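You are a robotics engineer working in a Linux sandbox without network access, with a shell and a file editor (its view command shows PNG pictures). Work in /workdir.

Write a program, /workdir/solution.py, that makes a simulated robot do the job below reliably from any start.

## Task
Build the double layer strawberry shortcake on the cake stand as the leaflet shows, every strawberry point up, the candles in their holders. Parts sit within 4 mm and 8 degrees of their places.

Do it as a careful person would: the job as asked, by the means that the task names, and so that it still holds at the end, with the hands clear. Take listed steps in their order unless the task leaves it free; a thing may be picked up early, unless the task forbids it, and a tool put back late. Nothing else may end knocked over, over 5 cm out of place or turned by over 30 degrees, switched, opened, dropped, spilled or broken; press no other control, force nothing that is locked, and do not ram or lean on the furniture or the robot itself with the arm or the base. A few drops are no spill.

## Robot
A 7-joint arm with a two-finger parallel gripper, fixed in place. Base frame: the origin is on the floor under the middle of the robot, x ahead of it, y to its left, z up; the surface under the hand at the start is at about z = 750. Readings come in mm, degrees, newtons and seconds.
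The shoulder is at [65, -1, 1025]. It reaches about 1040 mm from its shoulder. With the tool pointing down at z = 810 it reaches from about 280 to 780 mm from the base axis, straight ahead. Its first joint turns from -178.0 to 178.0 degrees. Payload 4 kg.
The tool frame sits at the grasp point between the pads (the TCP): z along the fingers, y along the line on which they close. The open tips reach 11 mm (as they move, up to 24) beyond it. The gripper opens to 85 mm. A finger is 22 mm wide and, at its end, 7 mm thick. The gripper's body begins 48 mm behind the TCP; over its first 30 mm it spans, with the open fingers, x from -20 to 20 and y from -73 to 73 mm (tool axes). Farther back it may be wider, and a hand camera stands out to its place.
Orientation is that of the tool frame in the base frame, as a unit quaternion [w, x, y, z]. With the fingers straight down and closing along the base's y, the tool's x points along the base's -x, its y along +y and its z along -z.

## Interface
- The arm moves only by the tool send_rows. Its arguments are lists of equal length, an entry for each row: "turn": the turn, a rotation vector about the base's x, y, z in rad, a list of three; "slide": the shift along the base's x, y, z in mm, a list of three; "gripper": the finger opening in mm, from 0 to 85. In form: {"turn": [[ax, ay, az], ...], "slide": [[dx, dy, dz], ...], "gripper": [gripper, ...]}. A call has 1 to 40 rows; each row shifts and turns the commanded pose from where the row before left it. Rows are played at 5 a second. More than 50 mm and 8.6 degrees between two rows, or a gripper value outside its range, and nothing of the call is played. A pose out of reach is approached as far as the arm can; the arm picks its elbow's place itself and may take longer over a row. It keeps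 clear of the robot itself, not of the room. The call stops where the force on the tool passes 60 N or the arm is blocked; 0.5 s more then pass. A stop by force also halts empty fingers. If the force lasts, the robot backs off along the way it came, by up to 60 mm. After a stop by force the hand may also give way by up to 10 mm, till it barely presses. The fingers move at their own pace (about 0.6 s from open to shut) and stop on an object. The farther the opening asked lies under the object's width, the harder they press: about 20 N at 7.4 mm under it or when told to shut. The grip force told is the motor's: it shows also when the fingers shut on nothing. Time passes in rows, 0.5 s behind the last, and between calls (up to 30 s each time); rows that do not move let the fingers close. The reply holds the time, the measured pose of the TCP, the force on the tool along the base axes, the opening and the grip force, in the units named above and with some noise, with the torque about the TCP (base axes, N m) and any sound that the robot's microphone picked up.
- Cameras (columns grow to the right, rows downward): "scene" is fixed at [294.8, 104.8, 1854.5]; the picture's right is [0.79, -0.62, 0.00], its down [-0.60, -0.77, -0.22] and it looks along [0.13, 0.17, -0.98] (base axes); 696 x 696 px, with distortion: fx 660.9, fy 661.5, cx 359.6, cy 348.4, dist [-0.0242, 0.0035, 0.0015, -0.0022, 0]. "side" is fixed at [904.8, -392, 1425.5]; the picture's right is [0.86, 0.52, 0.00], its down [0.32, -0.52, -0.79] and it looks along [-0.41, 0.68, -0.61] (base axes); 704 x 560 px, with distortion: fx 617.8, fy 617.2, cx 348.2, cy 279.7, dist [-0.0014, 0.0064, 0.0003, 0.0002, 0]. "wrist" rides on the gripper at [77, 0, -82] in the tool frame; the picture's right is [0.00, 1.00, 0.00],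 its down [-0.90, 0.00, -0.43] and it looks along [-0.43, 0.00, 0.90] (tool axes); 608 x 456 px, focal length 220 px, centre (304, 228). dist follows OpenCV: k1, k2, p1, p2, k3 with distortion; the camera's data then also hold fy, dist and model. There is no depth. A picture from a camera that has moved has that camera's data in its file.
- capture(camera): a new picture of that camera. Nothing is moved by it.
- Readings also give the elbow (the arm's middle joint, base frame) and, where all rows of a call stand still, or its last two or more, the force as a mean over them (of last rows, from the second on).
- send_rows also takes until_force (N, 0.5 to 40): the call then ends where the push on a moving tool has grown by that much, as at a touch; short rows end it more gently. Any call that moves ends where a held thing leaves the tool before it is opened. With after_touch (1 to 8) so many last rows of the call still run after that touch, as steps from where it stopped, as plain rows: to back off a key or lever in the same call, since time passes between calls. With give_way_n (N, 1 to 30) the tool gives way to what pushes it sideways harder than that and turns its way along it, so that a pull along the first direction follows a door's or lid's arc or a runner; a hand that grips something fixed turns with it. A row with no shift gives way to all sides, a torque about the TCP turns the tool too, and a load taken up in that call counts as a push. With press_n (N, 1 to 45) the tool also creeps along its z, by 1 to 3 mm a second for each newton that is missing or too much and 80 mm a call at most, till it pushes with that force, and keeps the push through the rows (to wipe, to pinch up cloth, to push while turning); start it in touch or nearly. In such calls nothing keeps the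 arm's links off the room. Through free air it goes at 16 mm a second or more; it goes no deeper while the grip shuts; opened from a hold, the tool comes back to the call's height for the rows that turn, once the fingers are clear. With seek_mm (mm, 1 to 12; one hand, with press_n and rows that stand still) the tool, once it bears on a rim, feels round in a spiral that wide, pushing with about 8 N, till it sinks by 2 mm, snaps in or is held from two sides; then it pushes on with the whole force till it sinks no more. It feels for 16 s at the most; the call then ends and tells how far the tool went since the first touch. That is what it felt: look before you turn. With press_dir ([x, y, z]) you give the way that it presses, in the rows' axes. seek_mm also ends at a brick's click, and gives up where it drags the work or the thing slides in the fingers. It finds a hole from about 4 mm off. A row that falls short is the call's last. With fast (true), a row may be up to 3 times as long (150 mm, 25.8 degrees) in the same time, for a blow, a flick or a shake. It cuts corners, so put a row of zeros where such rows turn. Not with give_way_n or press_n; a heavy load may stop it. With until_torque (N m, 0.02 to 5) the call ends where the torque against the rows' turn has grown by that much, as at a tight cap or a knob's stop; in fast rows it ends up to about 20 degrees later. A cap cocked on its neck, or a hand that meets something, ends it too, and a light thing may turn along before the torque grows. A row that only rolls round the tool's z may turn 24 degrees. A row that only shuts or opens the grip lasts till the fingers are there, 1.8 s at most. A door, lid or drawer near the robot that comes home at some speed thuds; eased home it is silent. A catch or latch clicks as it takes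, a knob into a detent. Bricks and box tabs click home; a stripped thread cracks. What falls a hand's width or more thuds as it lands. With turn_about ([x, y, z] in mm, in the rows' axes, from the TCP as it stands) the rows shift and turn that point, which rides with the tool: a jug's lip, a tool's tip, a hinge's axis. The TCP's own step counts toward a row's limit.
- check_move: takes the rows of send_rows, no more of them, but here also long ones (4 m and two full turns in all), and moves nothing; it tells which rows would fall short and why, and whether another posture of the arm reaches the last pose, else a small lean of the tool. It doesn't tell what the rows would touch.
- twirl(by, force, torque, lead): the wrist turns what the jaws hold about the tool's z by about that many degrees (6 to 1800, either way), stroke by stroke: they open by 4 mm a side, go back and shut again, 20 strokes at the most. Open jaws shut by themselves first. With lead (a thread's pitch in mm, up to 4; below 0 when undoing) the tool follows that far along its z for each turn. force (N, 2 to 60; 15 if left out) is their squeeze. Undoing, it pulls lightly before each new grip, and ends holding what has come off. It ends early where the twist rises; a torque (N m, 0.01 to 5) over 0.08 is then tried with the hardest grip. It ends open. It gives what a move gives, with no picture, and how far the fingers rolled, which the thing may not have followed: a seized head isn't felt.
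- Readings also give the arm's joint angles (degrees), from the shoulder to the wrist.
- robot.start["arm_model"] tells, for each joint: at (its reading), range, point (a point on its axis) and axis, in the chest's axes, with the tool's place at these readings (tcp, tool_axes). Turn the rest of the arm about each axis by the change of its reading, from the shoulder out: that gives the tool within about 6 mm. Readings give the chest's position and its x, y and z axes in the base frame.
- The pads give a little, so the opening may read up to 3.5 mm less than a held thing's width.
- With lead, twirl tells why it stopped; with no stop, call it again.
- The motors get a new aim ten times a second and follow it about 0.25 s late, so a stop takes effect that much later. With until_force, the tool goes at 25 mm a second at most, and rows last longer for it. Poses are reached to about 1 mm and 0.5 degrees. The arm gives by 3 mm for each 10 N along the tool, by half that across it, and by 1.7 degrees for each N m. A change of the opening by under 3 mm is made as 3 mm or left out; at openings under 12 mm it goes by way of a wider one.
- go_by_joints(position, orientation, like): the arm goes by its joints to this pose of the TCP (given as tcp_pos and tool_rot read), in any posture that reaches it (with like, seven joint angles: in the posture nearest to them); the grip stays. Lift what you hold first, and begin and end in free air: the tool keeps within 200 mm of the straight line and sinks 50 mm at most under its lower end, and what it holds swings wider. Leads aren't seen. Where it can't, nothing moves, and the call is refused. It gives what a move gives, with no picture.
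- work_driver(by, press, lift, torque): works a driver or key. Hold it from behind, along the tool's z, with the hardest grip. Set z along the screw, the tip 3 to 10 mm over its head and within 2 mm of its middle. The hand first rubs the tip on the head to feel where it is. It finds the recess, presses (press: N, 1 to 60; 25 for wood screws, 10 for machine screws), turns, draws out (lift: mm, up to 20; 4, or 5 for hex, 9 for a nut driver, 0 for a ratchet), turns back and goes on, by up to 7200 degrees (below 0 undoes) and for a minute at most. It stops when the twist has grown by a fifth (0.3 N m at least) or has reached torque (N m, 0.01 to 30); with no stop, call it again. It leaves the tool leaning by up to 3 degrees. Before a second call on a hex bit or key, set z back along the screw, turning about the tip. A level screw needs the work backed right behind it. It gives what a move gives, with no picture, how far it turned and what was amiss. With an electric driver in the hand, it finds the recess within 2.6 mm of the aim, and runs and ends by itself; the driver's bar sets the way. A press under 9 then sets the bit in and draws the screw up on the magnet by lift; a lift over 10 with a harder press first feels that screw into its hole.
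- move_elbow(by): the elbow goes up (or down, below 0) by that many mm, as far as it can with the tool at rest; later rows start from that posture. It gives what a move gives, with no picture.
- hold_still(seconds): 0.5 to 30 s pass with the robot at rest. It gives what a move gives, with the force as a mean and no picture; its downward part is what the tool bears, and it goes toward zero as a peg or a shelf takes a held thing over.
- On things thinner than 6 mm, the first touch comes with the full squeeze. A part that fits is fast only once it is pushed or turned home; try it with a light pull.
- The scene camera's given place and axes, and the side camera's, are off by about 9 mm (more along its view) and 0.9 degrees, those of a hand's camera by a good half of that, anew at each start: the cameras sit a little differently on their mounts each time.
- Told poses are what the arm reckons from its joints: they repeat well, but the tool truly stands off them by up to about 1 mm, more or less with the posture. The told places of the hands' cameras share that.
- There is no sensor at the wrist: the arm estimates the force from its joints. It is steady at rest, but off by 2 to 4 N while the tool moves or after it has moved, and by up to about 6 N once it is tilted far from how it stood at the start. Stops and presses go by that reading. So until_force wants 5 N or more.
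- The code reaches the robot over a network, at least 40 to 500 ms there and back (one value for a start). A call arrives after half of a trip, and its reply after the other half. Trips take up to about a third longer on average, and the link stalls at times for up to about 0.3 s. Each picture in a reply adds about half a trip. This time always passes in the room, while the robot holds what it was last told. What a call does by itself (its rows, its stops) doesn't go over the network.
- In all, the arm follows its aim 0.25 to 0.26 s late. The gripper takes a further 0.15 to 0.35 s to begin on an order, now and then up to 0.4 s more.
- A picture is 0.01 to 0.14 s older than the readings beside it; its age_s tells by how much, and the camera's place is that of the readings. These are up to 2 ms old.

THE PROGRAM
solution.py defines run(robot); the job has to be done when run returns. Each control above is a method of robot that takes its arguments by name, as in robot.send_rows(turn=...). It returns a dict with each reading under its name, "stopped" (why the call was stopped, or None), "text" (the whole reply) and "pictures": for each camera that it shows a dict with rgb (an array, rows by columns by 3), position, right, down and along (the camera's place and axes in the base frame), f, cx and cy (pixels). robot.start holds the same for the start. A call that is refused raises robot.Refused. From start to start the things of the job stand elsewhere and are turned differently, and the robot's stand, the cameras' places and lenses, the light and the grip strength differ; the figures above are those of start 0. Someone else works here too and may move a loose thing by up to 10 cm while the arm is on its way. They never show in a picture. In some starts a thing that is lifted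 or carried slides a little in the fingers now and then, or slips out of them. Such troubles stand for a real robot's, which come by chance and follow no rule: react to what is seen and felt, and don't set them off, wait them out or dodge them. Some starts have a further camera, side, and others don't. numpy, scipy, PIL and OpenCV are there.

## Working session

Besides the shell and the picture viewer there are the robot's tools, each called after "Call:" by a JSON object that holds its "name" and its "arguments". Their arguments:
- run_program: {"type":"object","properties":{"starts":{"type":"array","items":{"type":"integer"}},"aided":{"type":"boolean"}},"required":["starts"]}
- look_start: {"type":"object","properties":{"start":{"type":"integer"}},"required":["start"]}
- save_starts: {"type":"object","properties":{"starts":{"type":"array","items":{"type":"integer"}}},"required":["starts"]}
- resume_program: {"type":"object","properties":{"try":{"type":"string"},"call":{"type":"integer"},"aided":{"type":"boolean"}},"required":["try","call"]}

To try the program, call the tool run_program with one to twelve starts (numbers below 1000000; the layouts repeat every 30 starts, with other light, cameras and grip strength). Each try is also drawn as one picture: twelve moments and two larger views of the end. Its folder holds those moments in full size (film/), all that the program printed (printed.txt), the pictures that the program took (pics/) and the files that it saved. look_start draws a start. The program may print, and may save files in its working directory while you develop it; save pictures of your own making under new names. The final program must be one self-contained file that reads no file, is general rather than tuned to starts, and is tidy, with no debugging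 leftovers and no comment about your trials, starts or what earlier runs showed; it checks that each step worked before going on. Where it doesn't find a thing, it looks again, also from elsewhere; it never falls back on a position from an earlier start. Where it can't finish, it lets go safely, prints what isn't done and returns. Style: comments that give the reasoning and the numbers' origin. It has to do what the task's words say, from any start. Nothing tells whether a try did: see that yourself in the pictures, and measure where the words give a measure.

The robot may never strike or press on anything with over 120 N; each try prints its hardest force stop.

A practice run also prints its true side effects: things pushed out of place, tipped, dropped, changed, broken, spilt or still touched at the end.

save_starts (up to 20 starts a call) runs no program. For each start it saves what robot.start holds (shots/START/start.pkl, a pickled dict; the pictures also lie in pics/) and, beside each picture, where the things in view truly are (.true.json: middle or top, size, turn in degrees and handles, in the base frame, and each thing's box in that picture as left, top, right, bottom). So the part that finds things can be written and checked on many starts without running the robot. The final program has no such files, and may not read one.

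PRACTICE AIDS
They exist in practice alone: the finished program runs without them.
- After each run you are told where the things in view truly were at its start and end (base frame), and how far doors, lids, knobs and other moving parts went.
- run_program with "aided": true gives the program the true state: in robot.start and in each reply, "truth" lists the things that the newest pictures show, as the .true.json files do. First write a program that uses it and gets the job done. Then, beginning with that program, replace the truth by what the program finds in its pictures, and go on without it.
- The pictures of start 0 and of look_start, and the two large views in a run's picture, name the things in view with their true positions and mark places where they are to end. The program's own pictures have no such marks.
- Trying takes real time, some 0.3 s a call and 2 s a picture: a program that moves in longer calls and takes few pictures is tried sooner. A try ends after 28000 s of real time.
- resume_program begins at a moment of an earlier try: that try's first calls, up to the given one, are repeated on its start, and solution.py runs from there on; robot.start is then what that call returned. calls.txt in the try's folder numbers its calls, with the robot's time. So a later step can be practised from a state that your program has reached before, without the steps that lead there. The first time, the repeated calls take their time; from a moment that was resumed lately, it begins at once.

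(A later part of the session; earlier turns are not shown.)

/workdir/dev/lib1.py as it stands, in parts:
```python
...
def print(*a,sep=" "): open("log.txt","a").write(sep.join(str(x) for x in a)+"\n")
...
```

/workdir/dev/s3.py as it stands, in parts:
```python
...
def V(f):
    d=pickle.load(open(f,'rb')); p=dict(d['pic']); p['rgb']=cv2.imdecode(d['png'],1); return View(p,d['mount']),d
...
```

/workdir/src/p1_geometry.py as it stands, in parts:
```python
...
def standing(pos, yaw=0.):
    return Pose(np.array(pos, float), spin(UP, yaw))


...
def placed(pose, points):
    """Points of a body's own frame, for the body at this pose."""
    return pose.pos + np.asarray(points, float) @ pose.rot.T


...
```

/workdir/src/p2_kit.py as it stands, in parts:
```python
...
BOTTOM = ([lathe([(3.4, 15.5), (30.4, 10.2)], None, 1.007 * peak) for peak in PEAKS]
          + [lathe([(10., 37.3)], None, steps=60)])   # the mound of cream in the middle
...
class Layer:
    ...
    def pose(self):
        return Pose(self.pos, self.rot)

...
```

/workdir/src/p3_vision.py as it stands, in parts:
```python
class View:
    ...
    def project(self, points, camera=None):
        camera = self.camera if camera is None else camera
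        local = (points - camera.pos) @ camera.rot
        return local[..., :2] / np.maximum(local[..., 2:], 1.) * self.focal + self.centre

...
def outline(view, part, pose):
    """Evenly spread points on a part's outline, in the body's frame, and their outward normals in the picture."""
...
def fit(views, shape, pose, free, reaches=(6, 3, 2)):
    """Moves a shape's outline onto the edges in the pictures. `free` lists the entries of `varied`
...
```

```bash
cd /workdir; cat src/p6_job.py
```

```text
# ---------------------------------------------------------------------------------------------
# The job
# ---------------------------------------------------------------------------------------------

BERRY_GRIP = 31.     # the TCP above a berry's base: the tips end under its widest part, and just above a ring
CANDLE_GRIP = 56.    # the TCP above a candle's foot
HANG = 48.           # so steeply the top layer hangs when its weight is right under the pinched holder


def rolled(layer, holder, radius, angle):
    """A layer that is tipped up by this holder, about a line `radius` behind the middle of its underside."""
    azimuth = yaw_of(layer) + azimuth_of(holder)
    return turned(layer, spin(flat(azimuth - 90), angle), layer.pos - flat(azimuth, radius) - LAYER_THICKNESS * UP)


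def misfit(layer, goal):
    """How far the worst of the berries' places is off because the layer is. It counts toward their 4 mm."""
    return max(apart(placed(layer, place), placed(goal, place)) for place in layer.places)


def plan_nudges(layer, goal):
    """One or two pushes, as (knob, shift of the layer's middle), that bring the layer to the goal.
    A flat thing that is pushed slowly moves along the force, and turns by lever times shift over
    the square of its friction radius."""
    spots, radius = layer.knobs.spots, layer.knobs.friction_radius
    wanted = np.append((goal.pos - layer.pos)[:2], radius * np.radians(wrap(yaw_of(goal) - yaw_of(layer))))
    plans = []
    for chosen in itertools.chain(itertools.combinations(spots, 1), itertools.combinations(spots, 2)):
        effect = np.hstack([[[1, 0], [0, 1], np.cross(UP, layer.rot @ knob)[:2] / radius] for knob in chosen])
        pushes = np.linalg.lstsq(effect, wanted, rcond=None)[0]
        # What is left over, plus the errors that the pushes bring in: 0.5 mm each and a tenth of their length.
        error = np.linalg.norm(effect @ pushes - wanted) + .5 * len(chosen) + .1 * np.linalg.norm(pushes)
        plans.append((error, [(knob, at(push, 0)) for knob, push in zip(chosen, pushes.reshape(-1, 2))]))
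    return min(plans, key=lambda plan: plan[0])[1]


def righting_lean(in_hand):
    """The lean of the tool at which a held thing is upright."""
    return np.degrees(np.arctan2(in_hand.rot[0, 2], -in_hand.rot[2, 2]))


def holding(in_hand, foot, rot):
    """The tool pose with these axes that puts a held thing's foot at `foot`."""
    return Pose(foot - rot @ in_hand.pos, rot)


class Job(Bench):

    # ----- the layers -----

    def goal_of(self, layer, z):
        """The leaflet shows the cake square to the row in which the kit is laid out. Of the turns
        that look like that, the layer gets the smallest."""
        return standing(at(self.stand.pos, z), yaw_of(layer) + wrap(self.heading - yaw_of(layer), layer.period))

    def nudge(self, layer, knob, push):
        """Pushes a peak or a holder with the inside of one open finger; a pinch would squash the layer out of true."""
        hand, knobs = self.hand, layer.knobs
        spot, along = placed(layer, knob), push / np.linalg.norm(push)
        astride = Pose(spot + (TIP + knobs.height) * UP, pointing(facing(azimuth_of(push) + 90, spot)))
        self.travel(shifted(astride, 30 * UP), knobs.width + 12)
        hand.move(astride, 60.)
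        turn = np.degrees(np.cross(spot - layer.pos, push)[2] / knobs.friction_radius ** 2)
        layer.note(standing(layer.pos + push, yaw_of(layer) + turn))
        # Finger, arm and cream give by 2.4 mm together before the layer starts to slide.
        touch = shifted(astride, ((hand.width - knobs.width) / 2 + 2.4) * along)
        hand.follow(line(astride, touch, 15.) + line(touch, shifted(touch, placed(layer, knob) - spot), 8.))
        hand.move(shifted(hand.pose, -3 * along), 30.)
        hand.rise(25)

    def centre(self, layer):
        """Nudges a layer that lies on the stand, or on the cake, into its place."""
        for slack in (1.2, 1.2, 1.4, 1.6, 1.8, 2., 2.4, 2.8, 3.2, 3.6):
            goal = self.goal_of(layer, layer.pos[2])
            if misfit(layer, goal) < slack:
                return
            for knob, push in plan_nudges(layer, goal):
                self.nudge(layer, knob, push)
            self.find_layer(layer, layer.pos[2])
        raise Trouble('a layer could not be centred')

    def draw_bottom(self, z):
        """The layer is too wide for the fingers and too soft to be held out by its edge. So one cream
        peak is pinched and raised just over the stand's rim, and the layer is drawn along by it."""
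        hand, layer, goal = self.hand, self.bottom, self.goal_of(self.bottom, z)
        lead = azimuth_of(goal.pos - layer.pos) - (yaw_of(layer) + yaw_of(goal)) / 2
        peak = min(PEAKS, key=lambda peak: abs(wrap(azimuth_of(peak) - lead)))
        azimuth = facing(yaw_of(layer) + azimuth_of(peak), placed(layer, peak))
        grasp = Pose(peak + (TIP + 2.3) * UP, pointing(azimuth - yaw_of(layer)))   # in the layer's frame
        self.approach(layer, shifted(chain(layer, grasp), 50 * UP), 40.)
        start, end = chain(layer, grasp), chain(goal, grasp)
        layer.touched = True
        hand.move(start, 60.)
        # The peak gives slowly. Steps of 3 mm end at 6 to 9 N, which holds it and leaves no mark.
        for opening in (25, 22, 19):
            hand.grip(opening, 8)
        hand.carry()
        raised = max(start.pos[2], end.pos[2]) + 8
        with contextlib.suppress(Dropped):
            hand.move(Pose(at(start.pos, raised), start.rot), 20.)
            # Drawn faster than about 25 mm/s, the layer takes the loose tin along.
            hand.move(Pose(at(end.pos, raised), end.rot), 22.)
            hand.move(shifted(end, UP), 20.)
        left = chain(hand.pose, inverse(grasp))
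        layer.note(standing(at(left.pos, layer.pos[2]), yaw_of(left)))
        hand.release(40)
        hand.rise(45)

    def place_bottom(self):
        layer = self.bottom
        in_dish, on_tin = (self.board + height + LAYER_THICKNESS for height in (DISH_HEIGHT, TIN_HEIGHT))
        for _ in range(4):
            self.draw_bottom(in_dish)
            self.find_stand()
            # Within 25 mm of the middle it has come off the rim.
            self.find_layer(layer, in_dish if apart(layer.pos, self.stand.pos) < 25 else on_tin)
            if apart(layer.pos, self.stand.pos) < 25:
                self.centre(layer)
                return
        raise Trouble('the bottom layer could not be drawn onto the stand')

    def pinch_holder(self, holder, firmer):
        """The holders are all that the top layer can be taken by. A pinch of 6 to 8 N carries its
        4.7 N and hardly marks it; the openings that give it were measured with grippers of 16 to 34 N.
        Returns the tool's pose in the layer's frame."""
        hand, layer = self.hand, self.top
        # Leaning by 11 degrees keeps the far layer in reach; the lower corners of the tips just clear it.
        # The pads sit 1 mm inward, the way in which the holder creeps between them.
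        rot = pointing(azimuth_of(holder), 11)
        grasp = Pose(holder - flat(azimuth_of(holder)) + 3.7 * UP - TIP * rot[:, 2], rot)
        view = self.approach(layer, shifted(chain(layer, grasp), 25 * UP), 26.)
        layer.note(fit_holders(view, layer))
        layer.touched = True
        hand.move(chain(layer, grasp), 50.)
        hand.settle(chain(layer, grasp))
        for less in (0, .35, .7, 1.05):
            hand.grip(np.interp(self.strength, (16, 26), (10.8, 11.6)) - firmer - less, 1)
            hand.wait(.5)   # the first squeeze is twice as hard, till the sponge has given way
            if hand.squeeze > 6.3:
                hand.carry()
                return grasp
            hand.release(26)
            hand.wait(1.5)
        raise Trouble('the top layer could not be gripped')

    def carry_top(self, z, firmer):
        """One holder cannot hold the layer level. So it is rolled up over the edge of its tin till it
        hangs, carried that way, and rolled down again from the two farthest peaks. The holder creeps
        out of the pads by up to 1 mm a second, so all this is one brisk move."""
        hand, layer = self.hand, self.top
        holder = max(HOLDERS, key=lambda holder: apart(placed(layer, holder), np.zeros(2)))
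        grasp = self.pinch_holder(holder, firmer)
        goal = self.goal_of(layer, z)
        outward = flat(yaw_of(layer) + azimuth_of(holder))
        edge = TIN_RADIUS + (layer.pos - layer.tin) @ outward if layer.pos[2] > layer.tin[2] + 20 else LAYER_RADIUS
        # It rises off the edge in the last third of the roll, when it nearly hangs.
        up = [shifted(rolled(layer, holder, edge, HANG * s), (min(1, 4 * s) + 10 * max(0, 3 * s - 2) ** 2) * UP) for s in ease(10)]
        down = [shifted(rolled(goal, holder, 83., HANG * (1 - s)), (5 - 4.5 * s) * UP) for s in np.append(0, ease(11))]
        up, down = ([chain(pose, grasp) for pose in poses] for poses in (up, down))
        with contextlib.suppress(Dropped):
            hand.follow(up + hop(up[-1], down[0]) + down[1:])
        left = chain(hand.pose, inverse(grasp))
        layer.note(standing(at(left.pos, z if apart(left.pos, goal.pos) < 150 else layer.pos[2]), yaw_of(left)))
        hand.release(26)
        hand.wait(1.5)
        hand.move(backed(hand.pose, 30), 60.)

    def place_top(self):
        layer = self.top
        on_cake = self.bottom.pos[2] + PEAK_HEIGHT + LAYER_THICKNESS
        for attempt in range(4):
            self.carry_top(on_cake, .2 * attempt)
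            if layer.pos[2] == on_cake:
                self.fixed['berry'] = []   # the lower ones are out of view now
                layer.deform(strain_of(self.find_layer(layer, on_cake), layer))
                self.centre(layer)
                return
            # It slipped out early, and lies on its tin again or on the board.
            self.find_layer(layer, layer.tin[2] + LAYER_THICKNESS, self.board + LAYER_THICKNESS)
        raise Trouble('the top layer could not be carried onto the cake')

    # ----- taking up berries and candles -----

    def clearest(self, poses, opening, approach):
        """The first of the tool poses at which the hand is clear of everything, there and `approach` mm
        back along the fingers; else the nearest to that. None if even that is far from clear."""
        poses = [pose for pose in poses if in_reach(pose) and in_reach(backed(pose, approach))]
        rooms = []
        for pose in poses:
            rooms.append(self.headroom([pose, backed(pose, approach)], hand_points(opening), 1.5).min())
            if rooms[-1] > .5:
                return pose
        return poses[np.argmax(rooms)] if rooms and max(rooms) > -3 else None

    def shows_held(self, in_hand):
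        """A berry is gripped too lightly for the force to tell whether it is still there."""
        expected = chain(self.hand.pose, in_hand)
        seen, share = fit([self.look()], BERRY, expected, (0, 1, 2), (10, 5, 2))
        return share > .45 and np.linalg.norm(seen.pos - expected.pos) < 9

    def take_berry(self, berry, grasp):
        """Returns the berry's pose in the tool frame. The fingers stop about 0.6 mm short of their order,
        so its very width gives about 1 N, ten times its weight. Told 1 mm less at once, they now and
        then jerk and dent it; so the order falls in small steps, each from a wider opening."""
        hand = self.hand
        width = np.ptp(placed(berry, BERRY[0].cloud) @ grasp.rot[:, 1])
        hand.move(grasp, 90.)
        hand.settle(grasp)
        # One that does not stand on the board may lean, and is then wider than it seems.
        wider = (-1., -.4) if berry.pos[2] > self.board + 2 else ()
        for less in (*wider, .1, .3, .5, .8, 1.1, 1.5, 1.9, 2.3, 2.8):
            hand.grip(width - less, 1)
            if hand.mean_squeeze(2) > .55:
                in_hand = chain(inverse(hand.pose), berry)
                hand.carry(placed(in_hand, BERRY[0].cloud), lambda: self.shows_held(in_hand))
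                return in_hand
            hand.grip(width + 6, 1)
        hand.move(backed(grasp, 60))
        raise Dropped('there was no berry between the fingers')

    def take_candle(self, candle, grasp):
        """Returns the candle's pose in the tool frame. Wax takes the full grip."""
        hand = self.hand
        hand.move(grasp, 70.)
        hand.settle(grasp)
        hand.grip(0, 5)
        if not hand.holds():
            hand.release(26)
            hand.move(backed(grasp, 60))
            raise Dropped('there was no candle between the fingers')
        in_hand = chain(inverse(hand.pose), candle)
        hand.carry(placed(in_hand, CANDLE[0].cloud))
        return in_hand

    def put_on_tin(self, shape, in_hand):
        """Sets the held thing down on the free tin: upright if it is a berry and leaning the hand can
        right it, else lying so that it can be taken the right way round. The tin's height leaves
        room for a hand that leans by 80 degrees, and a berry rights itself from 20."""
        hand, tin = self.hand, self.bottom.tin
        lean = righting_lean(in_hand)
        if shape is BERRY and -45 < lean < 150:   # a hand that leans backward is only in reach if it is turned aside
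            rot = pointing(azimuth_of(tin) + 110 * (lean < 0), np.clip(lean, -25, 80))
        else:
            rot = pointing(azimuth_of(tin) + 90)
        pose = Pose(tin + 150 * UP - rot @ hand.load.mean(axis=0), rot)
        pose = shifted(pose, (1 - self.headroom([pose], np.vstack([hand_points(hand.width), hand.load]), 0.)[0]) * UP)
        self.travel(shifted(pose, 25 * UP))
        hand.move(pose, 30.)
        hand.release(hand.width + 12)
        hand.move(backed(pose, 45), 60.)
        self.look_down(tin)

    # ----- the berries -----

    def berry_grasp(self, berry, azimuth, leans):
        """The fingers take the berry 14 mm above its base, by the azimuth nearest to the given one that has room."""
        rots = [pointing(azimuth + turn + back, lean) for turn in sorted(range(-90, 90, 15), key=abs) for back in (0, 180) for lean in leans]
        return self.clearest([Pose(placed(berry, 14 * UP) - (BERRY_GRIP - 14) * rot[:, 2], rot) for rot in rots], 40., 25.)

    def recover_berry(self):
        """Finds a berry that fell or was moved and makes it the next to be taken, standing it up if need be."""
        for _ in range(6):
            berry = self.find_stray(BERRIES)
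            if berry is None:
                return
            if tilt_of(berry) < 12:
                foot = placed(berry, 13 * UP) - 13 * UP
                if self.berry_grasp(standing(foot), azimuth_of(foot), (0,)) is not None:
                    self.loose['berry'].insert(0, foot)
                    return
            # With the camera on the side of the point, leaning the hand outward turns the point up.
            grasp = self.berry_grasp(berry, azimuth_of(berry.rot[:, 2]), (-20, 0, 25) if tilt_of(berry) > 60 else (0, 25, -20))
            if grasp is None:
                raise Trouble('a fallen berry lies where the fingers have no room')
            try:
                self.travel(backed(grasp, 50), 40.)
                self.hand.move(backed(grasp, 30))
                in_hand = self.take_berry(berry, grasp)
                self.hand.move(backed(grasp, 25), 60.)
                self.put_on_tin(BERRY, in_hand)
            except Dropped:
                self.look_down(self.hand.pose.pos, 120.)

    def pick_berry(self, twist):
        """Takes the next standing berry. Returns its pose in the tool frame."""
        loose = self.loose['berry']
        if not loose:
            self.recover_berry()
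        if not loose:
            raise Trouble('no loose berry was found')
        berry = standing(loose.pop(0))
        grasp = self.berry_grasp(berry, azimuth_of(berry.pos) + twist, (0,))
        if grasp is None:
            raise Dropped('the berry cannot be taken from above')
        self.travel(shifted(grasp, 60 * UP), 40.)
        seen, share = fit([self.look()], BERRY, berry, (0, 1))
        if share < .55 or apart(seen.pos, berry.pos) > 4:
            raise Dropped('the berry is no longer where it was')
        in_hand = self.take_berry(seen, shifted(grasp, seen.pos - berry.pos))
        self.hand.rise(25)
        return in_hand

    def place_berry(self, layer, place):
        """Returns where the berry then stands."""
        hand = self.hand
        goal = placed(layer, place)
        # Between peaks and next to holders, the fingers have room on the line through the cake's middle.
        rot = pointing(facing(azimuth_of(goal - layer.pos) + 90, goal))
        in_hand = self.pick_berry(twist_of(Pose(goal, rot)))
        view = self.approach(layer, holding(in_hand, goal + 40 * UP, rot))
        goal, expected = placed(layer, place), chain(hand.pose, in_hand)
        berry, share = fit([view], BERRY, expected, (0, 1), (10, 5, 2))
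        if apart(berry.pos, expected.pos) > 1.3:   # it slid, and its size in the picture has to tell how far down
            berry, share = fit([view], BERRY, berry, (0, 1, 2), (4, 2, 2))
        if share < .45 or np.linalg.norm(berry.pos - expected.pos) > 12:
            hand.forget()
            raise Dropped('the berry is not in the fingers')
        down = shifted(hand.pose, goal - berry.pos)
        hand.move(shifted(down, 9 * UP), 50.)
        hand.settle(shifted(down, 9 * UP))
        hand.move(shifted(down, .5 * UP), 30.)
        hand.release(37)
        hand.rise(45)
        berry, share = fit([self.look()], BERRY, standing(goal), (0, 1))
        if share < .55:
            raise Dropped('the berry does not stand in its place')
        return berry.pos

    def fill(self, layer, place):
        """A berry that stands too far off is taken up and set down again. It has 1.8 mm of play in a
        ring; with the layer's own error that keeps it well within 4 mm. The slack grows with each try."""
        slack = 1.8
        for _ in range(10):
            try:
                foot = self.place_berry(layer, place)
            except Dropped:
                self.recover_berry()
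                continue
            if apart(foot, placed(layer, place)) < slack:
                self.fixed['berry'].append(foot)
                return
            self.loose['berry'].insert(0, foot)
            slack = min(slack + .4, 3.)
        raise Trouble('a berry could not be placed')

    def check_berries(self, layer):
        """Looks at all places at once. Returns those that hold no standing berry."""
        view = self.approach(layer, camera_at(layer.pos + 230 * UP, azimuth_of(layer.pos), 8.), 85.)
        self.fixed['berry'], empty = [], []
        for place in layer.places:
            berry, share = fit([view], BERRY, standing(placed(layer, place)), (0, 1), (4, 2))
            if share > .55 and apart(berry.pos, placed(layer, place)) < 3:
                self.fixed['berry'].append(berry.pos)
            else:
                empty.append(place)
        return empty

    def lay_berries(self, layer, empty):
        for _ in range(4):
            for place in empty:
                self.fill(layer, place)
            empty = self.check_berries(layer)
            if not empty:
                return
            for _ in empty:
                self.recover_berry()
        raise Trouble('not all berries stayed in their places')

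    # ----- the candles -----

    def pick_lying_candle(self, candle):
        """Takes it across, as deep as there is room, with the camera on the side of the wick where the
        last joint allows. Returns its pose in the tool frame."""
        azimuth = azimuth_of(candle.rot[:, 2])
        rots = [pointing(azimuth + back, lean) for back in (0, 180) for lean in (0, -20, 20)]
        grasp = self.clearest([Pose(placed(candle, station * UP) - (TIP - depth) * rot[:, 2], rot) for rot in rots
                               for station in (52, 58, 46, 40) for depth in (8, 5, 3)], 18., 25.)
        if grasp is None:
            raise Trouble('a fallen candle lies where the fingers have no room')
        self.travel(backed(grasp, 50), 18.)
        self.hand.move(backed(grasp, 30))
        in_hand = self.take_candle(candle, grasp)
        self.hand.move(backed(grasp, 25), 60.)
        return in_hand

    def pick_candle(self, lost):
        """Takes the next candle; one that was lost goes first. Returns its pose in the tool frame."""
        loose = self.loose['candle']
        for _ in range(4 * (lost or not loose)):
            candle = self.find_stray(CANDLES)
            if candle is None:
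                break
            if min(tilt_of(candle), 180 - tilt_of(candle)) < 15:   # it is back in a socket, or in a holder
                middle = placed(candle, 34 * UP)
                on_cake = apart(middle, self.top.pos) < LAYER_RADIUS
                loose.insert(0, at(middle, self.top.pos[2] + HOLDER_HEIGHT - SOCKET_DEPTH if on_cake else self.board + CANDLE_FOOT))
                break
            in_hand = self.pick_lying_candle(candle)
            if -25 < righting_lean(in_hand) < 115:
                return in_hand
            self.put_on_tin(CANDLE, in_hand)
        if not loose:
            raise Trouble('no loose candle was found')
        candle = standing(loose.pop(0))
        # Turned as it will be over the cake, the hand errs alike at both ends of the way.
        rots = [pointing(azimuth_of(self.top.pos) + turn) for turn in (0, 30, -30, 60, -60)]
        grasp = self.clearest([Pose(candle.pos + CANDLE_GRIP * UP, rot) for rot in rots], 22., 25.)
        if grasp is None:
            raise Trouble('a candle stands where the fingers have no room')
        self.travel(shifted(grasp, 55 * UP), 22.)
        seen, share = fit([self.look()], CANDLE_TOP, candle, (0, 1), (10, 4, 2))
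        if share < .55:
            raise Dropped('the candle is no longer where it was')
        in_hand = self.take_candle(seen, shifted(grasp, seen.pos - candle.pos))
        self.hand.rise(30, 50.)
        return in_hand

    def feel_candle(self, in_hand):
        """A picture cannot tell a candle that slid down from one that swung. Touching the tin with its
        foot gives the height, and then the picture gives the rest. Returns its pose in the tool frame."""
        hand, tin = self.hand, self.bottom.tin
        rot = pointing(azimuth_of(tin), righting_lean(in_hand))
        self.travel(holding(in_hand, tin + 15 * UP, rot))
        if hand.move(holding(in_hand, tin - 12 * UP, rot), 8., until_force=6):
            raise Trouble('the held candle did not touch the tin')
        candle = chain(hand.pose, in_hand)
        in_hand = chain(inverse(hand.pose), Pose(at(candle.pos, tin[2]), candle.rot))
        hand.rise(20)
        view = self.look()
        candle, _ = fit([view], CANDLE_END, chain(hand.pose, in_hand), (0, 1), (14, 6, 2))
        candle, _ = fit([view], CANDLE, candle, (0, 1, 3, 4), (14, 6, 2))
        return chain(inverse(hand.pose), candle)

    def insert_candle(self, in_hand, holder):
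        hand = self.hand
        seat = holder + (HOLDER_HEIGHT - SOCKET_DEPTH) * UP
        for _ in range(4):
            rots = [pointing(azimuth_of(self.top.pos) + turn, righting_lean(in_hand)) for turn in (0, 25, -25, 50, -50)]
            home = self.clearest([holding(in_hand, placed(self.top, seat), rot) for rot in rots], 18., 0.)
            if home is None:
                raise Trouble('there is no room for the hand at a holder')
            view = self.approach(self.top, shifted(home, 28 * UP))
            expected = chain(hand.pose, in_hand)
            candle, share = fit([view], CANDLE_END, expected, (0, 1), (12, 5, 2))
            if share > .45 and apart(candle.pos, expected.pos) < 1.5:
                # Candle and holders are measured in one picture, so that the arm's and the camera's errors cancel.
                # Seen against the holder, the foot seems 1 mm nearer to the camera than it is (measured).
                foot = placed(fit_holders(view, self.top), seat)
                home = shifted(hand.pose, foot - candle.pos + flat(azimuth_of(view.camera.pos - foot)))
                hand.move(shifted(home, (SOCKET_DEPTH + 3) * UP), 50.)
                hand.settle(shifted(home, (SOCKET_DEPTH + 3) * UP))
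                hand.move(home, 12., until_force=7)
                if hand.pose.pos[2] < home.pos[2] + 2:
                    hand.release(18)
                    hand.move(backed(hand.pose, 55), 80.)
                    return foot
                hand.rise(20)
            in_hand = self.feel_candle(in_hand)
        raise Trouble('a candle would not go into its holder')

    def seated(self, view, foot):
        candle, share = fit([view], CANDLE_TOP, standing(foot), (0, 1), (4, 2))
        return share > .5 and apart(candle.pos, foot) < 2.5

    def place_candle(self, holder):
        for attempt in range(6):
            try:
                foot = self.insert_candle(self.pick_candle(lost=attempt > 0), holder)
            except Dropped:
                continue
            if self.seated(self.look(), foot):
                self.fixed['candle'].append(foot)
                return
        raise Trouble('a candle could not be placed')

    def place_candles(self):
        # The farthest holder first: then the hand and its camera have the others to themselves.
        for holder in sorted(self.top.knobs.spots, key=lambda holder: -apart(placed(self.top, holder), np.zeros(2))):
            self.place_candle(holder)

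    def check_cake(self):
        """Whatever the last steps may have knocked is put right."""
        self.lay_berries(self.top, [])
        view = self.look_down(self.top.pos + 70 * self.behind, 230., 0.)
        if not all(self.seated(view, foot) for foot in self.fixed['candle']):
            raise Trouble('a candle does not stand in its holder')

    # ----- all of it -----

    def let_go(self):
        """Sets down what is still held where it is, and takes the hand away."""
        hand = self.hand
        hand.forget()
        if hand.holds():
            hand.move(Pose(at(hand.pose.pos, self.board + TIP), hand.pose.rot), 15., until_force=5)
            hand.release(min(hand.width + 12, 85))
        self.withdraw()


def run(robot):
    job = Job(robot)
    steps = [('finding the parts', job.survey),
             ('the bottom layer', job.place_bottom),
             ('the eight lower berries', lambda: job.lay_berries(job.bottom, job.bottom.places)),
             ('the top layer', job.place_top),
             ('the six upper berries', lambda: job.lay_berries(job.top, job.top.places)),
             ('the candles', job.place_candles),
             ('the last check', job.check_cake)]
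    for k, (_, step) in enumerate(steps):
        try:
            step()
        except (Trouble, robot.Refused) as trouble:
            print(f'Stopped, as {trouble}. Not done:', ', '.join(name for name, _ in steps[k:]))
            break
    else:
        print('The cake is built.')
    try:
        job.let_go()
    except (Trouble, robot.Refused) as trouble:
        print(f'The hand could not be taken away, as {trouble}.')
```

```bash
cd /workdir; cat dev/wrap.py; cat dev/sub.py; cat dev/s11.py; cat dev/score.py; sed -n 1,30p dev/s3.py; ls runs | tail -30; ls dev
```

```text
# ---- development wrapper ----
import pickle, sys, traceback
np.set_printoptions(precision=1,suppress=True,linewidth=200)
def LOG(*a): open('log.txt','a').write(' '.join(str(x) for x in a)+'\n')
def caller():
    f=sys._getframe(2)
    while f and (f.f_code.co_name in ('look','look_down','approach','follow','move','travel','rise','settle','grip','release','wait','mean_squeeze','w','<listcomp>','swing','lookouts','<lambda>','<genexpr>','wrapped') ): f=f.f_back
    return f.f_code.co_name
class Proxy:
    def __init__(s,robot): s.r=robot; s.start=robot.start; s.Refused=robot.Refused; s.n=0; s.state=robot.start; s.truth=robot.start.get('truth',[]); s.calls=0
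    def capture(s,camera):
        r=s.r.capture(camera=camera); s.n+=1; s.calls+=1; pic=dict(r['pictures'][camera]); pic['rgb']=None; tag=caller(); s.truth=r.get('truth',[])
        pickle.dump(dict(pic=pic,truth=s.truth,mount=JOB.mount,board=JOB.board,state={k:v for k,v in s.state.items() if k not in('pictures','truth','arm_model')},png=cv2.imencode('.png',r['pictures'][camera]['rgb'])[1]),open(f'{s.n:03d}_{tag}.pkl','wb'))
        LOG(f"#{s.n} c{s.calls} t{s.state['time']:.0f} {tag}",s.state['tcp_pos'],f"w{s.state['width']}/{s.state['grip_force']}",'F',s.state['force'])
        return r
    def __getattr__(s,n):
        def call(**k):
            s.calls+=1; r=getattr(s.r,n)(**k)
            if 'tcp_pos' in r: s.state=r
            if r.get('stopped'): LOG('  STOP',caller(),r['stopped'][:60],r['tcp_pos'],r['width'],r['grip_force'])
            elif n=='hold_still' or n=='send_rows' and not np.any(k['slide']): LOG('  grip',caller(),round(k.get('gripper',[-1])[0],1),f"-> {r['width']}/{r['grip_force']}",'Fz',r['force'][2])
            return r
        return call
_fit=fit; DEPTH=[0]
def fit(views,shape,pose,free,*a,**k):
    p,s=_fit(views,shape,pose,free,*a,**k); who=sys._getframe(1).f_code.co_name
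    name={id(v):n for n,v in globals().items() if n in('STAND','BOTTOM','TOP','BERRY','CANDLE','CANDLE_END','CANDLE_TOP')}.get(id(shape),'BOTTOM' if len(shape)==9 else 'TOP')
    if who=='fit_layer': who='find_layer' if sys._getframe(3).f_code.co_name!='approach' else 'approach'
    if who not in ('calibrate','fit_layer') and not who.startswith('<'):
        key={'STAND':'stand','BOTTOM':'bottom','TOP':'top','BERRY':'straw'}.get(name,'?'); c=p.pos+p.rot[:,2]*{'STAND':15,'BOTTOM':-3.5,'TOP':-12,'BERRY':15}.get(name,0)
        T=[t for t in PROXY.truth if key in t['name']]; o=''
        if T:
            t=min(T,key=lambda t:np.linalg.norm(c-t['centre'])); o=f"| vs truth {c-t['centre']} tilt {t['tilt']}"+(f" yaw {t['yaw']}" if key in('top','bottom') else '')
        LOG(f'    fit {who} {name}',p.pos,'moved',p.pos-pose.pos,f'yaw {yaw_of(p):.1f} tilt {tilt_of(p):.1f} share {s:.2f}',o)
    return p,s
_fl=fit_layer
def fit_layer(*a):
    r=_fl(*a); LOG(f'    lead {r[1]:.1f} off {apart(r[0].pos,a[1].pos):.1f}'); return r
_init=Job.__init__
def init(self,robot):
    global JOB; JOB=self; _init(self,robot)
Job.__init__=init
def traced(name):
    f=getattr(Job,name)
    def wrapped(self,*a,**k):
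        if name in SAVE: pickle.dump({k:(tuple(v) if isinstance(v,Pose) else [v.pos,v.rot,v.tin,v.touched] if isinstance(v,Layer) else v) for k,v in vars(self).items() if k not in('robot','hand')}|{'opening':self.hand.opening},open(f'state_{PROXY.calls:03d}_{name}.pk','wb'))
        LOG('>',name,f"c{PROXY.calls} t{PROXY.state['time']:.0f}",*((a[0].rot@a[1],a[2]) if name=='nudge' else ()))
        try: r=f(self,*a,**k)
        except Trouble as e: LOG('  RAISE',name,repr(e)); raise
        if name=='nudge': r=a[0]
        if name in('nudge','inspect','feel_candle') and r is not None: LOG('  =',name,r.pos,f'yaw {yaw_of(r):.1f} axis',r.rot[:,2]*100,[(t['centre'],t['yaw'],t['tilt']) for t in PROXY.truth if np.linalg.norm(t['centre']-r.pos)<25])
        if name=='place_berry': LOG('  = error',round(apart(r,placed(*a)),2))
        if name=='survey': LOG('  mount',self.mount,'board',round(self.board,1),'strength',self.strength,len(self.loose['berry']),np.array(self.loose['candle']).tolist())
        return r
    setattr(Job,name,wrapped)
SAVE=('place_bottom','place_top','place_candle','fill')
for n in SAVE+('survey','place_berry','recover_berry','nudge','inspect','put_on_tin','feel_candle','pick_lying_candle','insert_candle','check_berries','pinch_holder','check_cake'):
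    if hasattr(Job,n): traced(n)
def restore(job,path):
    d=pickle.load(open(path,'rb')); job.hand.opening=d.pop('opening')
    for k,v in d.items():
        if k in('top','bottom'): L=getattr(job,k); L.pos,L.rot,L.tin,L.touched=v
        else: setattr(job,k,Pose(*v) if isinstance(v,tuple) else v)
_run=run
def run(robot):
    global PROXY; PROXY=Proxy(robot)
    try: (globals().get('experiment') or _run)(PROXY)
    except Exception: LOG(traceback.format_exc()); raise
def sub(path,a,b):
    path='/workdir/src/'+{'1':'p1_geometry','2':'p2_kit','3':'p3_vision','4':'p4_hand','5':'p5_bench','6':'p6_job'}[path]+'.py' if len(path)==1 else path
    s=open(path).read(); assert s.count(a)==1,(path,a,s.count(a)); open(path,'w').write(s.replace(a,b))
exec(open('dev/s3.py').read().split("if __name__")[0])
import re
from multiprocessing import Pool
def one(r):
    log=open(r+'/log.txt').read(); out=[]
    for m in re.finditer(r'#(\d+) .*find_layer.*\n.*BOTTOM \[(.*?)\].*?yaw (\S+)',log):
        v,d=V(glob.glob(f'{r}/{int(m[1]):03d}_*.pkl')[0]); pose=standing(list(map(float,m[2].split())),float(m[3])); P=[];Q=[]
        for k in range(8):
            p,s=fit([v],[BOTTOM[k]],pose,(0,1),(4,2)); P.append(PEAKS[k][:2]); Q.append(((placed(p,PEAKS[k])-pose.pos)@pose.rot)[:2])
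        P=np.array(P);Q=np.array(Q); sv=np.linalg.svd(np.linalg.lstsq(P,Q-Q.mean(0),rcond=None)[0])[1]
        out.append(f'{100*(1-sv[1]/sv[0]):.1f}')
    return r[5:]+' '+' '.join(out)+f"  placings {log.count('> place_berry')} errors "+' '.join(e for e in re.findall(r'= error (\S+)',log) if float(e)>1.3)
with Pool(8) as p: print('\n'.join(p.map(one,sys.argv[1:])))
import pickle,glob,sys,numpy as np,re
def flat(a,r): return r*np.array([np.cos(np.radians(a)),np.sin(np.radians(a))])
def state(fs):
    "latest truth of each place"
    out={}
    for f in fs:
        T=pickle.load(open(f,'rb')).get('truth') or []
        st=[t for t in T if 'stand' in t['name']]
        if st: out['stand']=st[0]
        if 'stand' not in out: continue
        c=np.array(out['stand']['centre'][:2]); h=out['stand']['yaw']
        for t in T:
            p=np.array(t['centre'][:2]); z=t['centre'][2]
            if 'sponge' in t['name']: out[t['name'][:3]]=(p-c,t['yaw']-h,t['tilt'],z)
            if 'straw' in t['name']:
                for key,z0,n,r in (('L',840,8,76),('U',911,6,72)):
                    d=[p-c-flat(h+360/n*k,r) for k in range(n)]; k=int(np.argmin(np.linalg.norm(d,axis=1)))
                    if abs(z-z0)<5 and np.linalg.norm(d[k])<20: out[key+str(k)]=(d[k],t['tilt'],z)
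    return out
for r in sys.argv[1:]:
    fs=sorted(glob.glob(r+'/[0-9]*.pkl')); cut=[k for k,f in enumerate(fs) if 'pinch_holder' in f]
    a=state(fs[:cut[0]+1]) if cut else {}; b=state(fs); log=open(r+'/log.txt').read()
    f=lambda s,k,n:' '.join((f'{np.linalg.norm(s[k+str(j)][0]):.1f}'+(f'/{s[k+str(j)][1]}' if s[k+str(j)][1] else '')) if k+str(j) in s else '-' for j in range(n))
    print(r[5:],'bot',b['bot'][:2],'top',b['top'][:3],'str',re.findall(r'strength (\S+)',log),'nudges',log.count('> nudge'),'raise',log.count('RAISE'),'stop',log.count('STOP'))
    print('    before',f(a,'L',8),'| after',f(b,'L',8),'| upper',f(b,'U',6))
import sys,pickle,glob
exec(''.join(open(f).read() for f in sorted(glob.glob('/workdir/src/p[0-9]_*.py'))))
np.set_printoptions(precision=1,suppress=True,linewidth=200)
def V(f):
    d=pickle.load(open(f,'rb')); p=dict(d['pic']); p['rgb']=cv2.imdecode(d['png'],1); return View(p,d['mount']),d
if __name__=='__main__':
  for ns,spot in (((59,60,61),(193,458,775)),((64,65,66),(193,458,775)),((69,70,71),(362,574,801))):
    views=[V(glob.glob(f'runs/044_start3/{n:03d}_*.pkl')[0])[0] for n in ns]
    patches=[min(blobs(red_mask(v),25),key=lambda p:apart(v.on_level(p.mean(0),spot[2]),spot)) for v in views]
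    middle=crossing(views,patches); print(ns,middle)
    for axis in [UP,-UP]+[flat(a) for a in range(0,360,45)]:
        p,s=fit(views,BERRY,pointed(middle-13*axis,axis),range(5),(5,3,2,2)); print('  ',axis,p.pos,p.rot[:,2]*100,round(s,2))
063_start18
063_start3
064_start1
064_start11
064_start18
064_start5
065_start31
065_start34
065_start35
065_start36
065_start37
065_start38
065_start39
065_start41
065_start42
065_start44
065_start45
065_start47
066_start30
066_start32
066_start33
066_start36
066_start40
066_start43
066_start46
066_start48
066_start49
066_start65
066_start71
066_start75
b1.py
ba0.py
cal1.py
cal2.py
cal3.py
cal4.py
cand1.py
car.sh
col.py
common.py
crop.py
dent.py
dent2.py
dent3.py
dent4.py
dim1.py
dim2.py
dim3.py
dim4.py
ds.py
e1.py
e10.py
e11.py
e2.py
e3.py
e4.py
e5.py
e6.py
e7.py
e8.py
e9.py
f1.py
fw.py
g1.py
g2.py
g3.py
geo.py
he0.npy
leaf.py
leafplane.npy
lib0.py
lib1.py
m1.py
m2.py
m3.py
m4.py
m5.py
mont.py
mount.pkl
mount2.pkl
mount_lin.pkl
mount_lin2.pkl
mount_log.pkl
mount_nrm.pkl
moved.py
moved2.py
nud.py
reach.py
rect.py
s1.py
s10.py
s11.py
s12.py
s2.py
s3.py
s4.py
s5.py
s6.py
s7.py
s8.py
s9.py
score.py
shapes0.py
shares.py
sub.py
t1.py
t10.py
t11.py
t12.py
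t13.py
t14.py
t15.py
t16.py
t2.py
t20.py
t21.py
t22.py
t23.py
t24.py
t25.py
t27.py
t28.py
t29.py
t3.py
t30.py
t31.py
t32.py
t33.py
t34.py
t35.py
t36.py
t4.py
t5.py
t6.py
t7.py
t8.py
t9.py
tilt1.py
tin.py
tin2.py
track.py
v1.py
wrap.py
```

View /workdir/start0/pics/000_side.png

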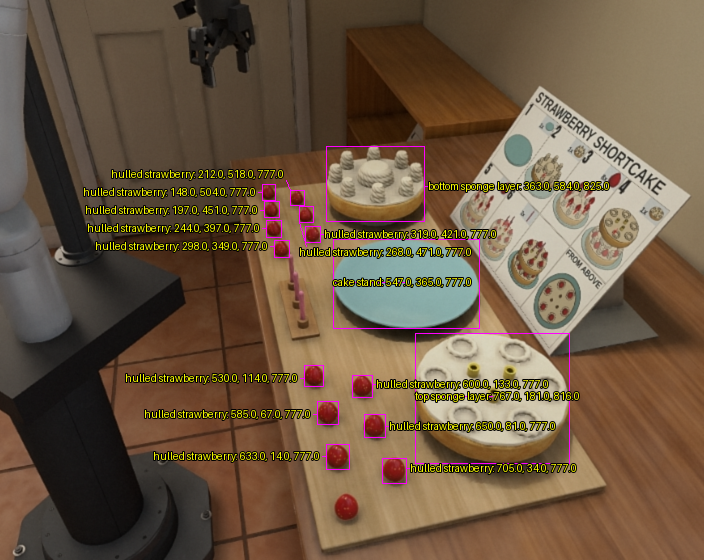

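```bash
cd /workdir; cp -r src src_old4; grep -n "lead" runs/066_start40/log.txt | head -60; grep -n -B6 -A22 "lead.*off [4-9]" runs/066_start40/log.txt | sed -n 1,140p
```

```text
14:    lead 16.8 off 2.9
19:    lead 13.1 off 2.2
27:    lead 15.8 off 0.9
36:    lead 10.8 off 9.2
43:    lead 10.6 off 2.5
48:    lead 9.7 off 2.6
53:    lead 10.0 off 2.6
58:    lead 10.0 off 2.1
63:    lead 9.6 off 2.0
68:    lead 10.0 off 1.9
73:    lead 10.7 off 0.6
85:    lead 8.3 off 1.1
99:    lead 8.8 off 1.2
113:    lead 7.3 off 0.3
127:    lead 4.8 off 4.7
130:    lead 9.2 off 0.4
145:    lead 7.1 off 3.6
159:    lead 6.6 off 4.7
162:    lead 9.2 off 0.2
30-  grip draw_bottom 19.0 -> 20.0/8.5 Fz 2.0
31-  grip draw_bottom 40.0 -> 40.0/0.1 Fz 1.9
32-#13 c42 t137 find_stand [503.8, 319.9, 938.3] w84.8/0.0 F [2.2, 0.9, 1.0]
33-    fit find_stand STAND [555.5 353.  761.9] moved [4.7 4.5 0. ] yaw 0.0 tilt 0.0 share 0.84 | vs truth [-0.5  0.  -0.1] tilt 0
34-#14 c44 t140 find_layer [505.0, 319.0, 935.1] w84.8/0.2 F [1.2, 1.7, 2.2]
35-    fit find_layer BOTTOM [548.5 350.3 824.1] moved [0.  0.8 0. ] yaw 6.8 tilt 0.0 share 0.40 | vs truth [ 0.5  0.3 -0.4] tilt 0 yaw -38.0
36:    lead 10.8 off 9.2
37-> nudge c44 t140 [21.7 77.   0. ] [ 5.1 -1.4  0. ]
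38-  = nudge [553.6 348.9 824.1] yaw 3.2 axis [  0.   0. 100.] [([548.0, 350.0, 821.0], -38.0, 0)]
39-> nudge c49 t154 [-75.5  26.5   0. ] [1.9 4.2 0. ]
40-  = nudge [555.5 353.  824.1] yaw 0.0 axis [  0.   0. 100.] [([548.0, 350.0, 821.0], -38.0, 0)]
41-#15 c56 t173 find_layer [503.5, 320.4, 934.3] w85.1/0.1 F [1.7, 1.5, 0.8]
42-    fit find_layer BOTTOM [555.1 350.6 824.1] moved [-0.4  0.5  0. ] yaw 0.3 tilt 0.0 share 0.44 | vs truth [-0.9 -0.4 -0.4] tilt 0 yaw -44.0
43-    lead 10.6 off 2.5
44-> nudge c56 t173 [-30.2 -74.1   0. ] [0.5 2.4 0. ]
45-  = nudge [555.6 353.  824.1] yaw -0.0 axis [  0.   0. 100.] [([556.0, 351.0, 821.0], -44.0, 0)]
46-#16 c63 t190 find_layer [503.4, 320.3, 934.4] w85.1/0.0 F [1.6, 0.6, 0.3]
47-    fit find_layer BOTTOM [554.7 350.6 824.1] moved [-0.9  0.6  0. ] yaw 0.3 tilt 0.0 share 0.44 | vs truth [-1.3 -0.4 -0.4] tilt 0 yaw -45.0
48-    lead 9.7 off 2.6
49-> nudge c63 t190 [-30.2 -74.1   0. ] [0.7 2.5 0. ]
50-  = nudge [555.4 353.1 824.1] yaw 0.1 axis [  0.   0. 100.] [([556.0, 351.0, 821.0], -45.0, 0)]
51-#17 c70 t207 find_layer [503.3, 319.7, 935.3] w85.1/0.0 F [1.5, 0.8, -0.1]
52-    fit find_layer BOTTOM [554.6 350.6 824.1] moved [-0.9  0.6  0. ] yaw 0.3 tilt 0.0 share 0.44 | vs truth [-1.4 -0.4 -0.4] tilt 0 yaw -45.0
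53-    lead 10.0 off 2.6
54-> nudge c70 t207 [-30.2 -74.1   0. ] [0.8 2.5 0. ]
55-  = nudge [555.3 353.1 824.1] yaw 0.2 axis [  0.   0. 100.] [([556.0, 351.0, 821.0], -45.0, 0)]
56-#18 c77 t224 find_layer [503.1, 319.7, 935.3] w85.1/0.0 F [0.6, 0.9, 1.0]
57-    fit find_layer BOTTOM [554.9 351.  824.1] moved [-0.5  0.9  0. ] yaw 0.2 tilt 0.0 share 0.44 | vs truth [-1.1  0.  -0.4] tilt 0 yaw -45.0
58-    lead 10.0 off 2.1
--
121-#31 c160 t394 pick_berry [276.4, 459.1, 853.4] w39.7/0.1 F [2.3, 0.5, 0.8]
122-    fit pick_berry BERRY [275.6 458.9 761.9] moved [-0.1 -0.1  0. ] yaw 0.0 tilt 0.0 share 0.83 | vs truth [-0.4 -0.1 -0.1] tilt 0
123-  grip take_berry 27.2 -> 28.0/1.2 Fz 0.3
124-  grip take_berry -1 -> 28.0/1.3 Fz 0.3
125-#32 c169 t410 place_berry [504.2, 406.0, 900.9] w28.0/0.5 F [0.0, 1.3, 2.1]
126-    fit approach BOTTOM [552.9 349.3 824.1] moved [-0.2 -0.3  0. ] yaw 0.3 tilt 0.0 share 0.30 | vs truth [-2.1 -2.7 -0.4] tilt 0 yaw -45.0
127:    lead 4.8 off 4.7
128-#33 c171 t413 find_layer [504.2, 319.4, 934.6] w28.0/1.5 F [1.1, 2.7, 0.7]
129-    fit find_layer BOTTOM [556.5 352.4 824.1] moved [ 0.4 -0.2  0. ] yaw -0.2 tilt 0.0 share 0.43 | vs truth [ 1.5  0.4 -0.4] tilt 0 yaw -45.0
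130-    lead 9.2 off 0.4
131-#34 c173 t416 place_berry [503.3, 406.1, 901.0] w28.0/0.6 F [1.7, -0.2, 1.2]
132-    fit place_berry BERRY [503.1 406.2 870.4] moved [ 0.5 -0.5 -0. ] yaw -19.8 tilt 0.5 share 0.77 | vs truth [0.2 0.2 0.4] tilt 0
133-  grip place_berry 37.0 -> 36.8/0.1 Fz 2.7
134-#35 c179 t426 place_berry [503.6, 405.7, 900.1] w36.8/0.2 F [3.0, 1.6, -0.9]
135-    fit place_berry BERRY [502.4 405.8 824.1] moved [-0.5 -0.5  0. ] yaw 0.0 tilt 0.0 share 0.75 | vs truth [-0.6 -0.2 -0.9] tilt 0
136-  = error 0.75
137-> fill c179 t426
138-> place_berry c179 t426
139-#36 c181 t431 pick_berry [251.8, 385.2, 853.9] w40.0/0.0 F [3.5, 0.5, 0.2]
140-    fit pick_berry BERRY [252.2 384.4 761.9] moved [-0.1 -0.2  0. ] yaw 0.0 tilt 0.0 share 0.88 | vs truth [-0.8 -0.6 -0.1] tilt 0
141-  grip take_berry 27.3 -> 27.5/2.3 Fz 1.2
142-  grip take_berry -1 -> 27.5/1.7 Fz 1.3
143-#37 c190 t446 place_berry [480.8, 353.7, 901.1] w27.5/2.5 F [-1.0, 1.1, 0.8]
144-    fit approach BOTTOM [553.8 350.1 824.1] moved [0.3 0.6 0. ] yaw -1.4 tilt 0.0 share 0.31 | vs truth [-1.2 -1.9 -0.4] tilt 0 yaw -45.0
145-    lead 7.1 off 3.6
146-    fit place_berry BERRY [480.5 353.8 870.3] moved [-0.4 -0.1  0. ] yaw -20.7 tilt 0.4 share 0.70 | vs truth [-0.5 -0.2  0.3] tilt 1
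147-  grip place_berry 37.0 -> 37.1/0.0 Fz 2.4
148-#38 c198 t460 place_berry [480.5, 351.8, 900.5] w37.1/0.0 F [0.4, -0.2, -0.3]
149-    fit place_berry BERRY [480.  352.4 824.1] moved [-0.5 -0.3  0. ] yaw 0.0 tilt 0.0 share 0.75 | vs truth [-0.  -0.6 -0.9] tilt 0
--
153-#39 c200 t466 pick_berry [327.5, 409.1, 853.2] w40.3/0.0 F [2.9, 1.6, 1.0]
154-    fit pick_berry BERRY [327.1 408.8 761.9] moved [-0.1  0.1  0. ] yaw 0.0 tilt 0.0 share 0.94 | vs truth [ 0.1 -0.2 -0.1] tilt 0
155-  grip take_berry 27.2 -> 28.0/0.7 Fz 0.6
156-  grip take_berry -1 -> 28.0/0.9 Fz 0.6
157-#40 c209 t482 place_berry [503.5, 299.5, 899.9] w28.0/0.9 F [0.0, 1.3, 0.9]
158-    fit approach BOTTOM [551.8 352.5 824.1] moved [1.3 0.1 0. ] yaw -0.4 tilt 0.0 share 0.34 | vs truth [-3.2  0.5 -0.4] tilt 0 yaw -45.0
159:    lead 6.6 off 4.7
160-#41 c211 t488 find_layer [504.4, 319.3, 934.9] w28.0/0.9 F [1.6, 0.4, 1.2]
161-    fit find_layer BOTTOM [556.4 352.2 824.1] moved [-0.  -0.2  0. ] yaw -22.3 tilt 0.0 share 0.36 | vs truth [ 1.4  0.2 -0.4] tilt 0 yaw -45.0
162-    lead 9.2 off 0.2
163-#42 c213 t493 place_berry [503.2, 299.3, 901.7] w28.0/0.6 F [0.5, 1.8, 0.8]
164-    fit place_berry BERRY [502.9 299.  871.1] moved [ 0.5  0.4 -0. ] yaw -20.3 tilt 0.6 share 0.69 | vs truth [ 0.   0.1 -0.9] tilt 0
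165-#43 c215 t496 shows_held [486.4, 323.7, 863.3] w27.2/0.1 F [2.0, -0.7, 2.2]
166-    fit shows_held BERRY [497.7 312.  851.6] moved [ 12.1 -11.   18.9] yaw -20.3 tilt 0.6 share 0.33 | vs truth [-11.2   9.1  29.6] tilt 115
167-  RAISE place_berry Dropped('what was held slipped out of the fingers')
168-> recover_berry c215 t496
169-#44 c216 t496 find_stray [486.4, 323.7, 863.3] w27.2/0.1 F [2.0, -0.7, 2.2]
170-> inspect c216 t496
171-#45 c218 t502 inspect [370.4, 349.8, 908.5] w60.5/0.0 F [1.6, 0.5, 0.3]
172-#46 c220 t506 inspect [502.3, 301.8, 908.7] w60.5/0.0 F [-0.1, 2.2, 1.6]
173-#47 c222 t509 inspect [482.7, 161.7, 908.9] w60.5/0.1 F [1.7, 1.4, 0.5]
174-  = inspect [497.2 311.7 842.9] yaw 71.4 axis [ 74.2 -57.  -35.3] [([509.0, 303.0, 837.0], 109.0, 115)]
175-  grip take_berry 32.7 -> 33.3/0.1 Fz 10.3
176-  grip take_berry -1 -> 33.3/0.2 Fz 10.6
177-  grip take_berry 37.7 -> 38.7/0.1 Fz 3.6
178-  grip take_berry 32.1 -> 32.0/0.0 Fz 5.1
179-  grip take_berry -1 -> 32.0/0.1 Fz 4.9
180-  grip take_berry 37.7 -> 39.2/0.1 Fz 2.1
181-  grip take_berry 31.6 -> 31.2/0.1 Fz 2.8
```

```bash
cd /workdir; sed -n 20,31p runs/066_start40/log.txt; cat > dev/k1.py <<'E'
exec(open('dev/s3.py').read().split("if __name__")[0])
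import re
r=sys.argv[1]; log=open(r+'/log.txt').read(); ims=[]
for n in map(int,sys.argv[2:]):
    m=re.search(r'#%d .*\n.*BOTTOM \[(.*?)\].*?yaw (\S+)'%n,log)
    v,d=V(glob.glob(f'{r}/{n:03d}_*.pkl')[0]); pose=standing(list(map(float,m[1].split())),float(m[2]))
    im=cv2.resize(cv2.imdecode(d['png'],1)[...,::-1],None,fx=3,fy=3,interpolation=cv2.INTER_CUBIC).copy()
    for k,part in enumerate(BOTTOM):
        for q in v.project(placed(pose,outline(v,part,pose)[0])): cv2.circle(im,tuple(((q+.5)*3).astype(int)),1,(255,0,0),-1)
        p,s=fit([v],[part],pose,(0,1),(4,2)); print(n,k,(p.pos-pose.pos)[:2],round(s,2))
    c=((v.project(pose.pos)+.5)*3).astype(int); ims.append(im[max(c[1]-400,0):max(c[1]-400,0)+800,c[0]-400:c[0]+400])
cv2.imwrite('view/m.png',np.hstack(ims))
E
python dev/k1.py runs/066_start40 11 16
```

```text
    fit find_candles CANDLE_TOP [460.8 187.3 770.9] moved [0.4 0.7 0. ] yaw 0.0 tilt 0.0 share 0.92 
    fit find_candles CANDLE_TOP [425.2 222.1 770.9] moved [0.9 1.  0. ] yaw 0.0 tilt 0.0 share 0.94 
    fit find_candles CANDLE_TOP [390.4 257.6 770.9] moved [0.9 0.2 0. ] yaw 0.0 tilt 0.0 share 0.93 
  mount [ 0.8 -0.6 -6.5 -0.1 -0.1  0. ] board 761.9 strength 32.3 14 [[460.8000374939518, 187.25896297360939, 770.9], [425.2441209559025, 222.06664775390203, 770.9], [390.4232342300847, 257.60440520103117, 770.9]]
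> place_bottom c27 t83
#12 c29 t89 draw_bottom [414.9, 504.8, 903.6] w40.3/0.0 F [1.3, 0.4, 1.3]
    fit approach BOTTOM [372.3 572.2 827.9] moved [ 0.9 -0.   0. ] yaw 9.9 tilt 0.0 share 0.40 | vs truth [ 0.3  0.2 -0.6] tilt 0 yaw -35.0
    lead 15.8 off 0.9
  grip draw_bottom 25.0 -> 25.6/1.0 Fz 1.7
  grip draw_bottom 22.0 -> 22.7/3.9 Fz 1.9
  grip draw_bottom 19.0 -> 20.0/8.5 Fz 2.0
  grip draw_bottom 40.0 -> 40.0/0.1 Fz 1.9
11 0 [ 0.1 -0.2] 0.63
11 1 [ 0.2 -0.1] 0.71
11 2 [ 0.  -0.2] 0.49
11 3 [-0.2 -0.4] 0.57
11 4 [-0.4 -0.1] 0.65
11 5 [0.1 0. ] 0.87
11 6 [-0.3  0.3] 0.69
11 7 [-0.1  0.9] 0.53
11 8 [0.1 0. ] 0.78
16 0 [-1.3 -0.4] 0.76
16 1 [-0.8 -0.1] 0.52
16 2 [1.  0.6] 0.72
16 3 [3.3 1.4] 0.46
16 4 [1.1 0.8] 0.36
16 5 [ 1.9 -1. ] 0.43
16 6 [1.2 0.9] 0.65
16 7 [-0.3 -0.7] 0.62
16 8 [ 0.2 -0.1] 0.51
```

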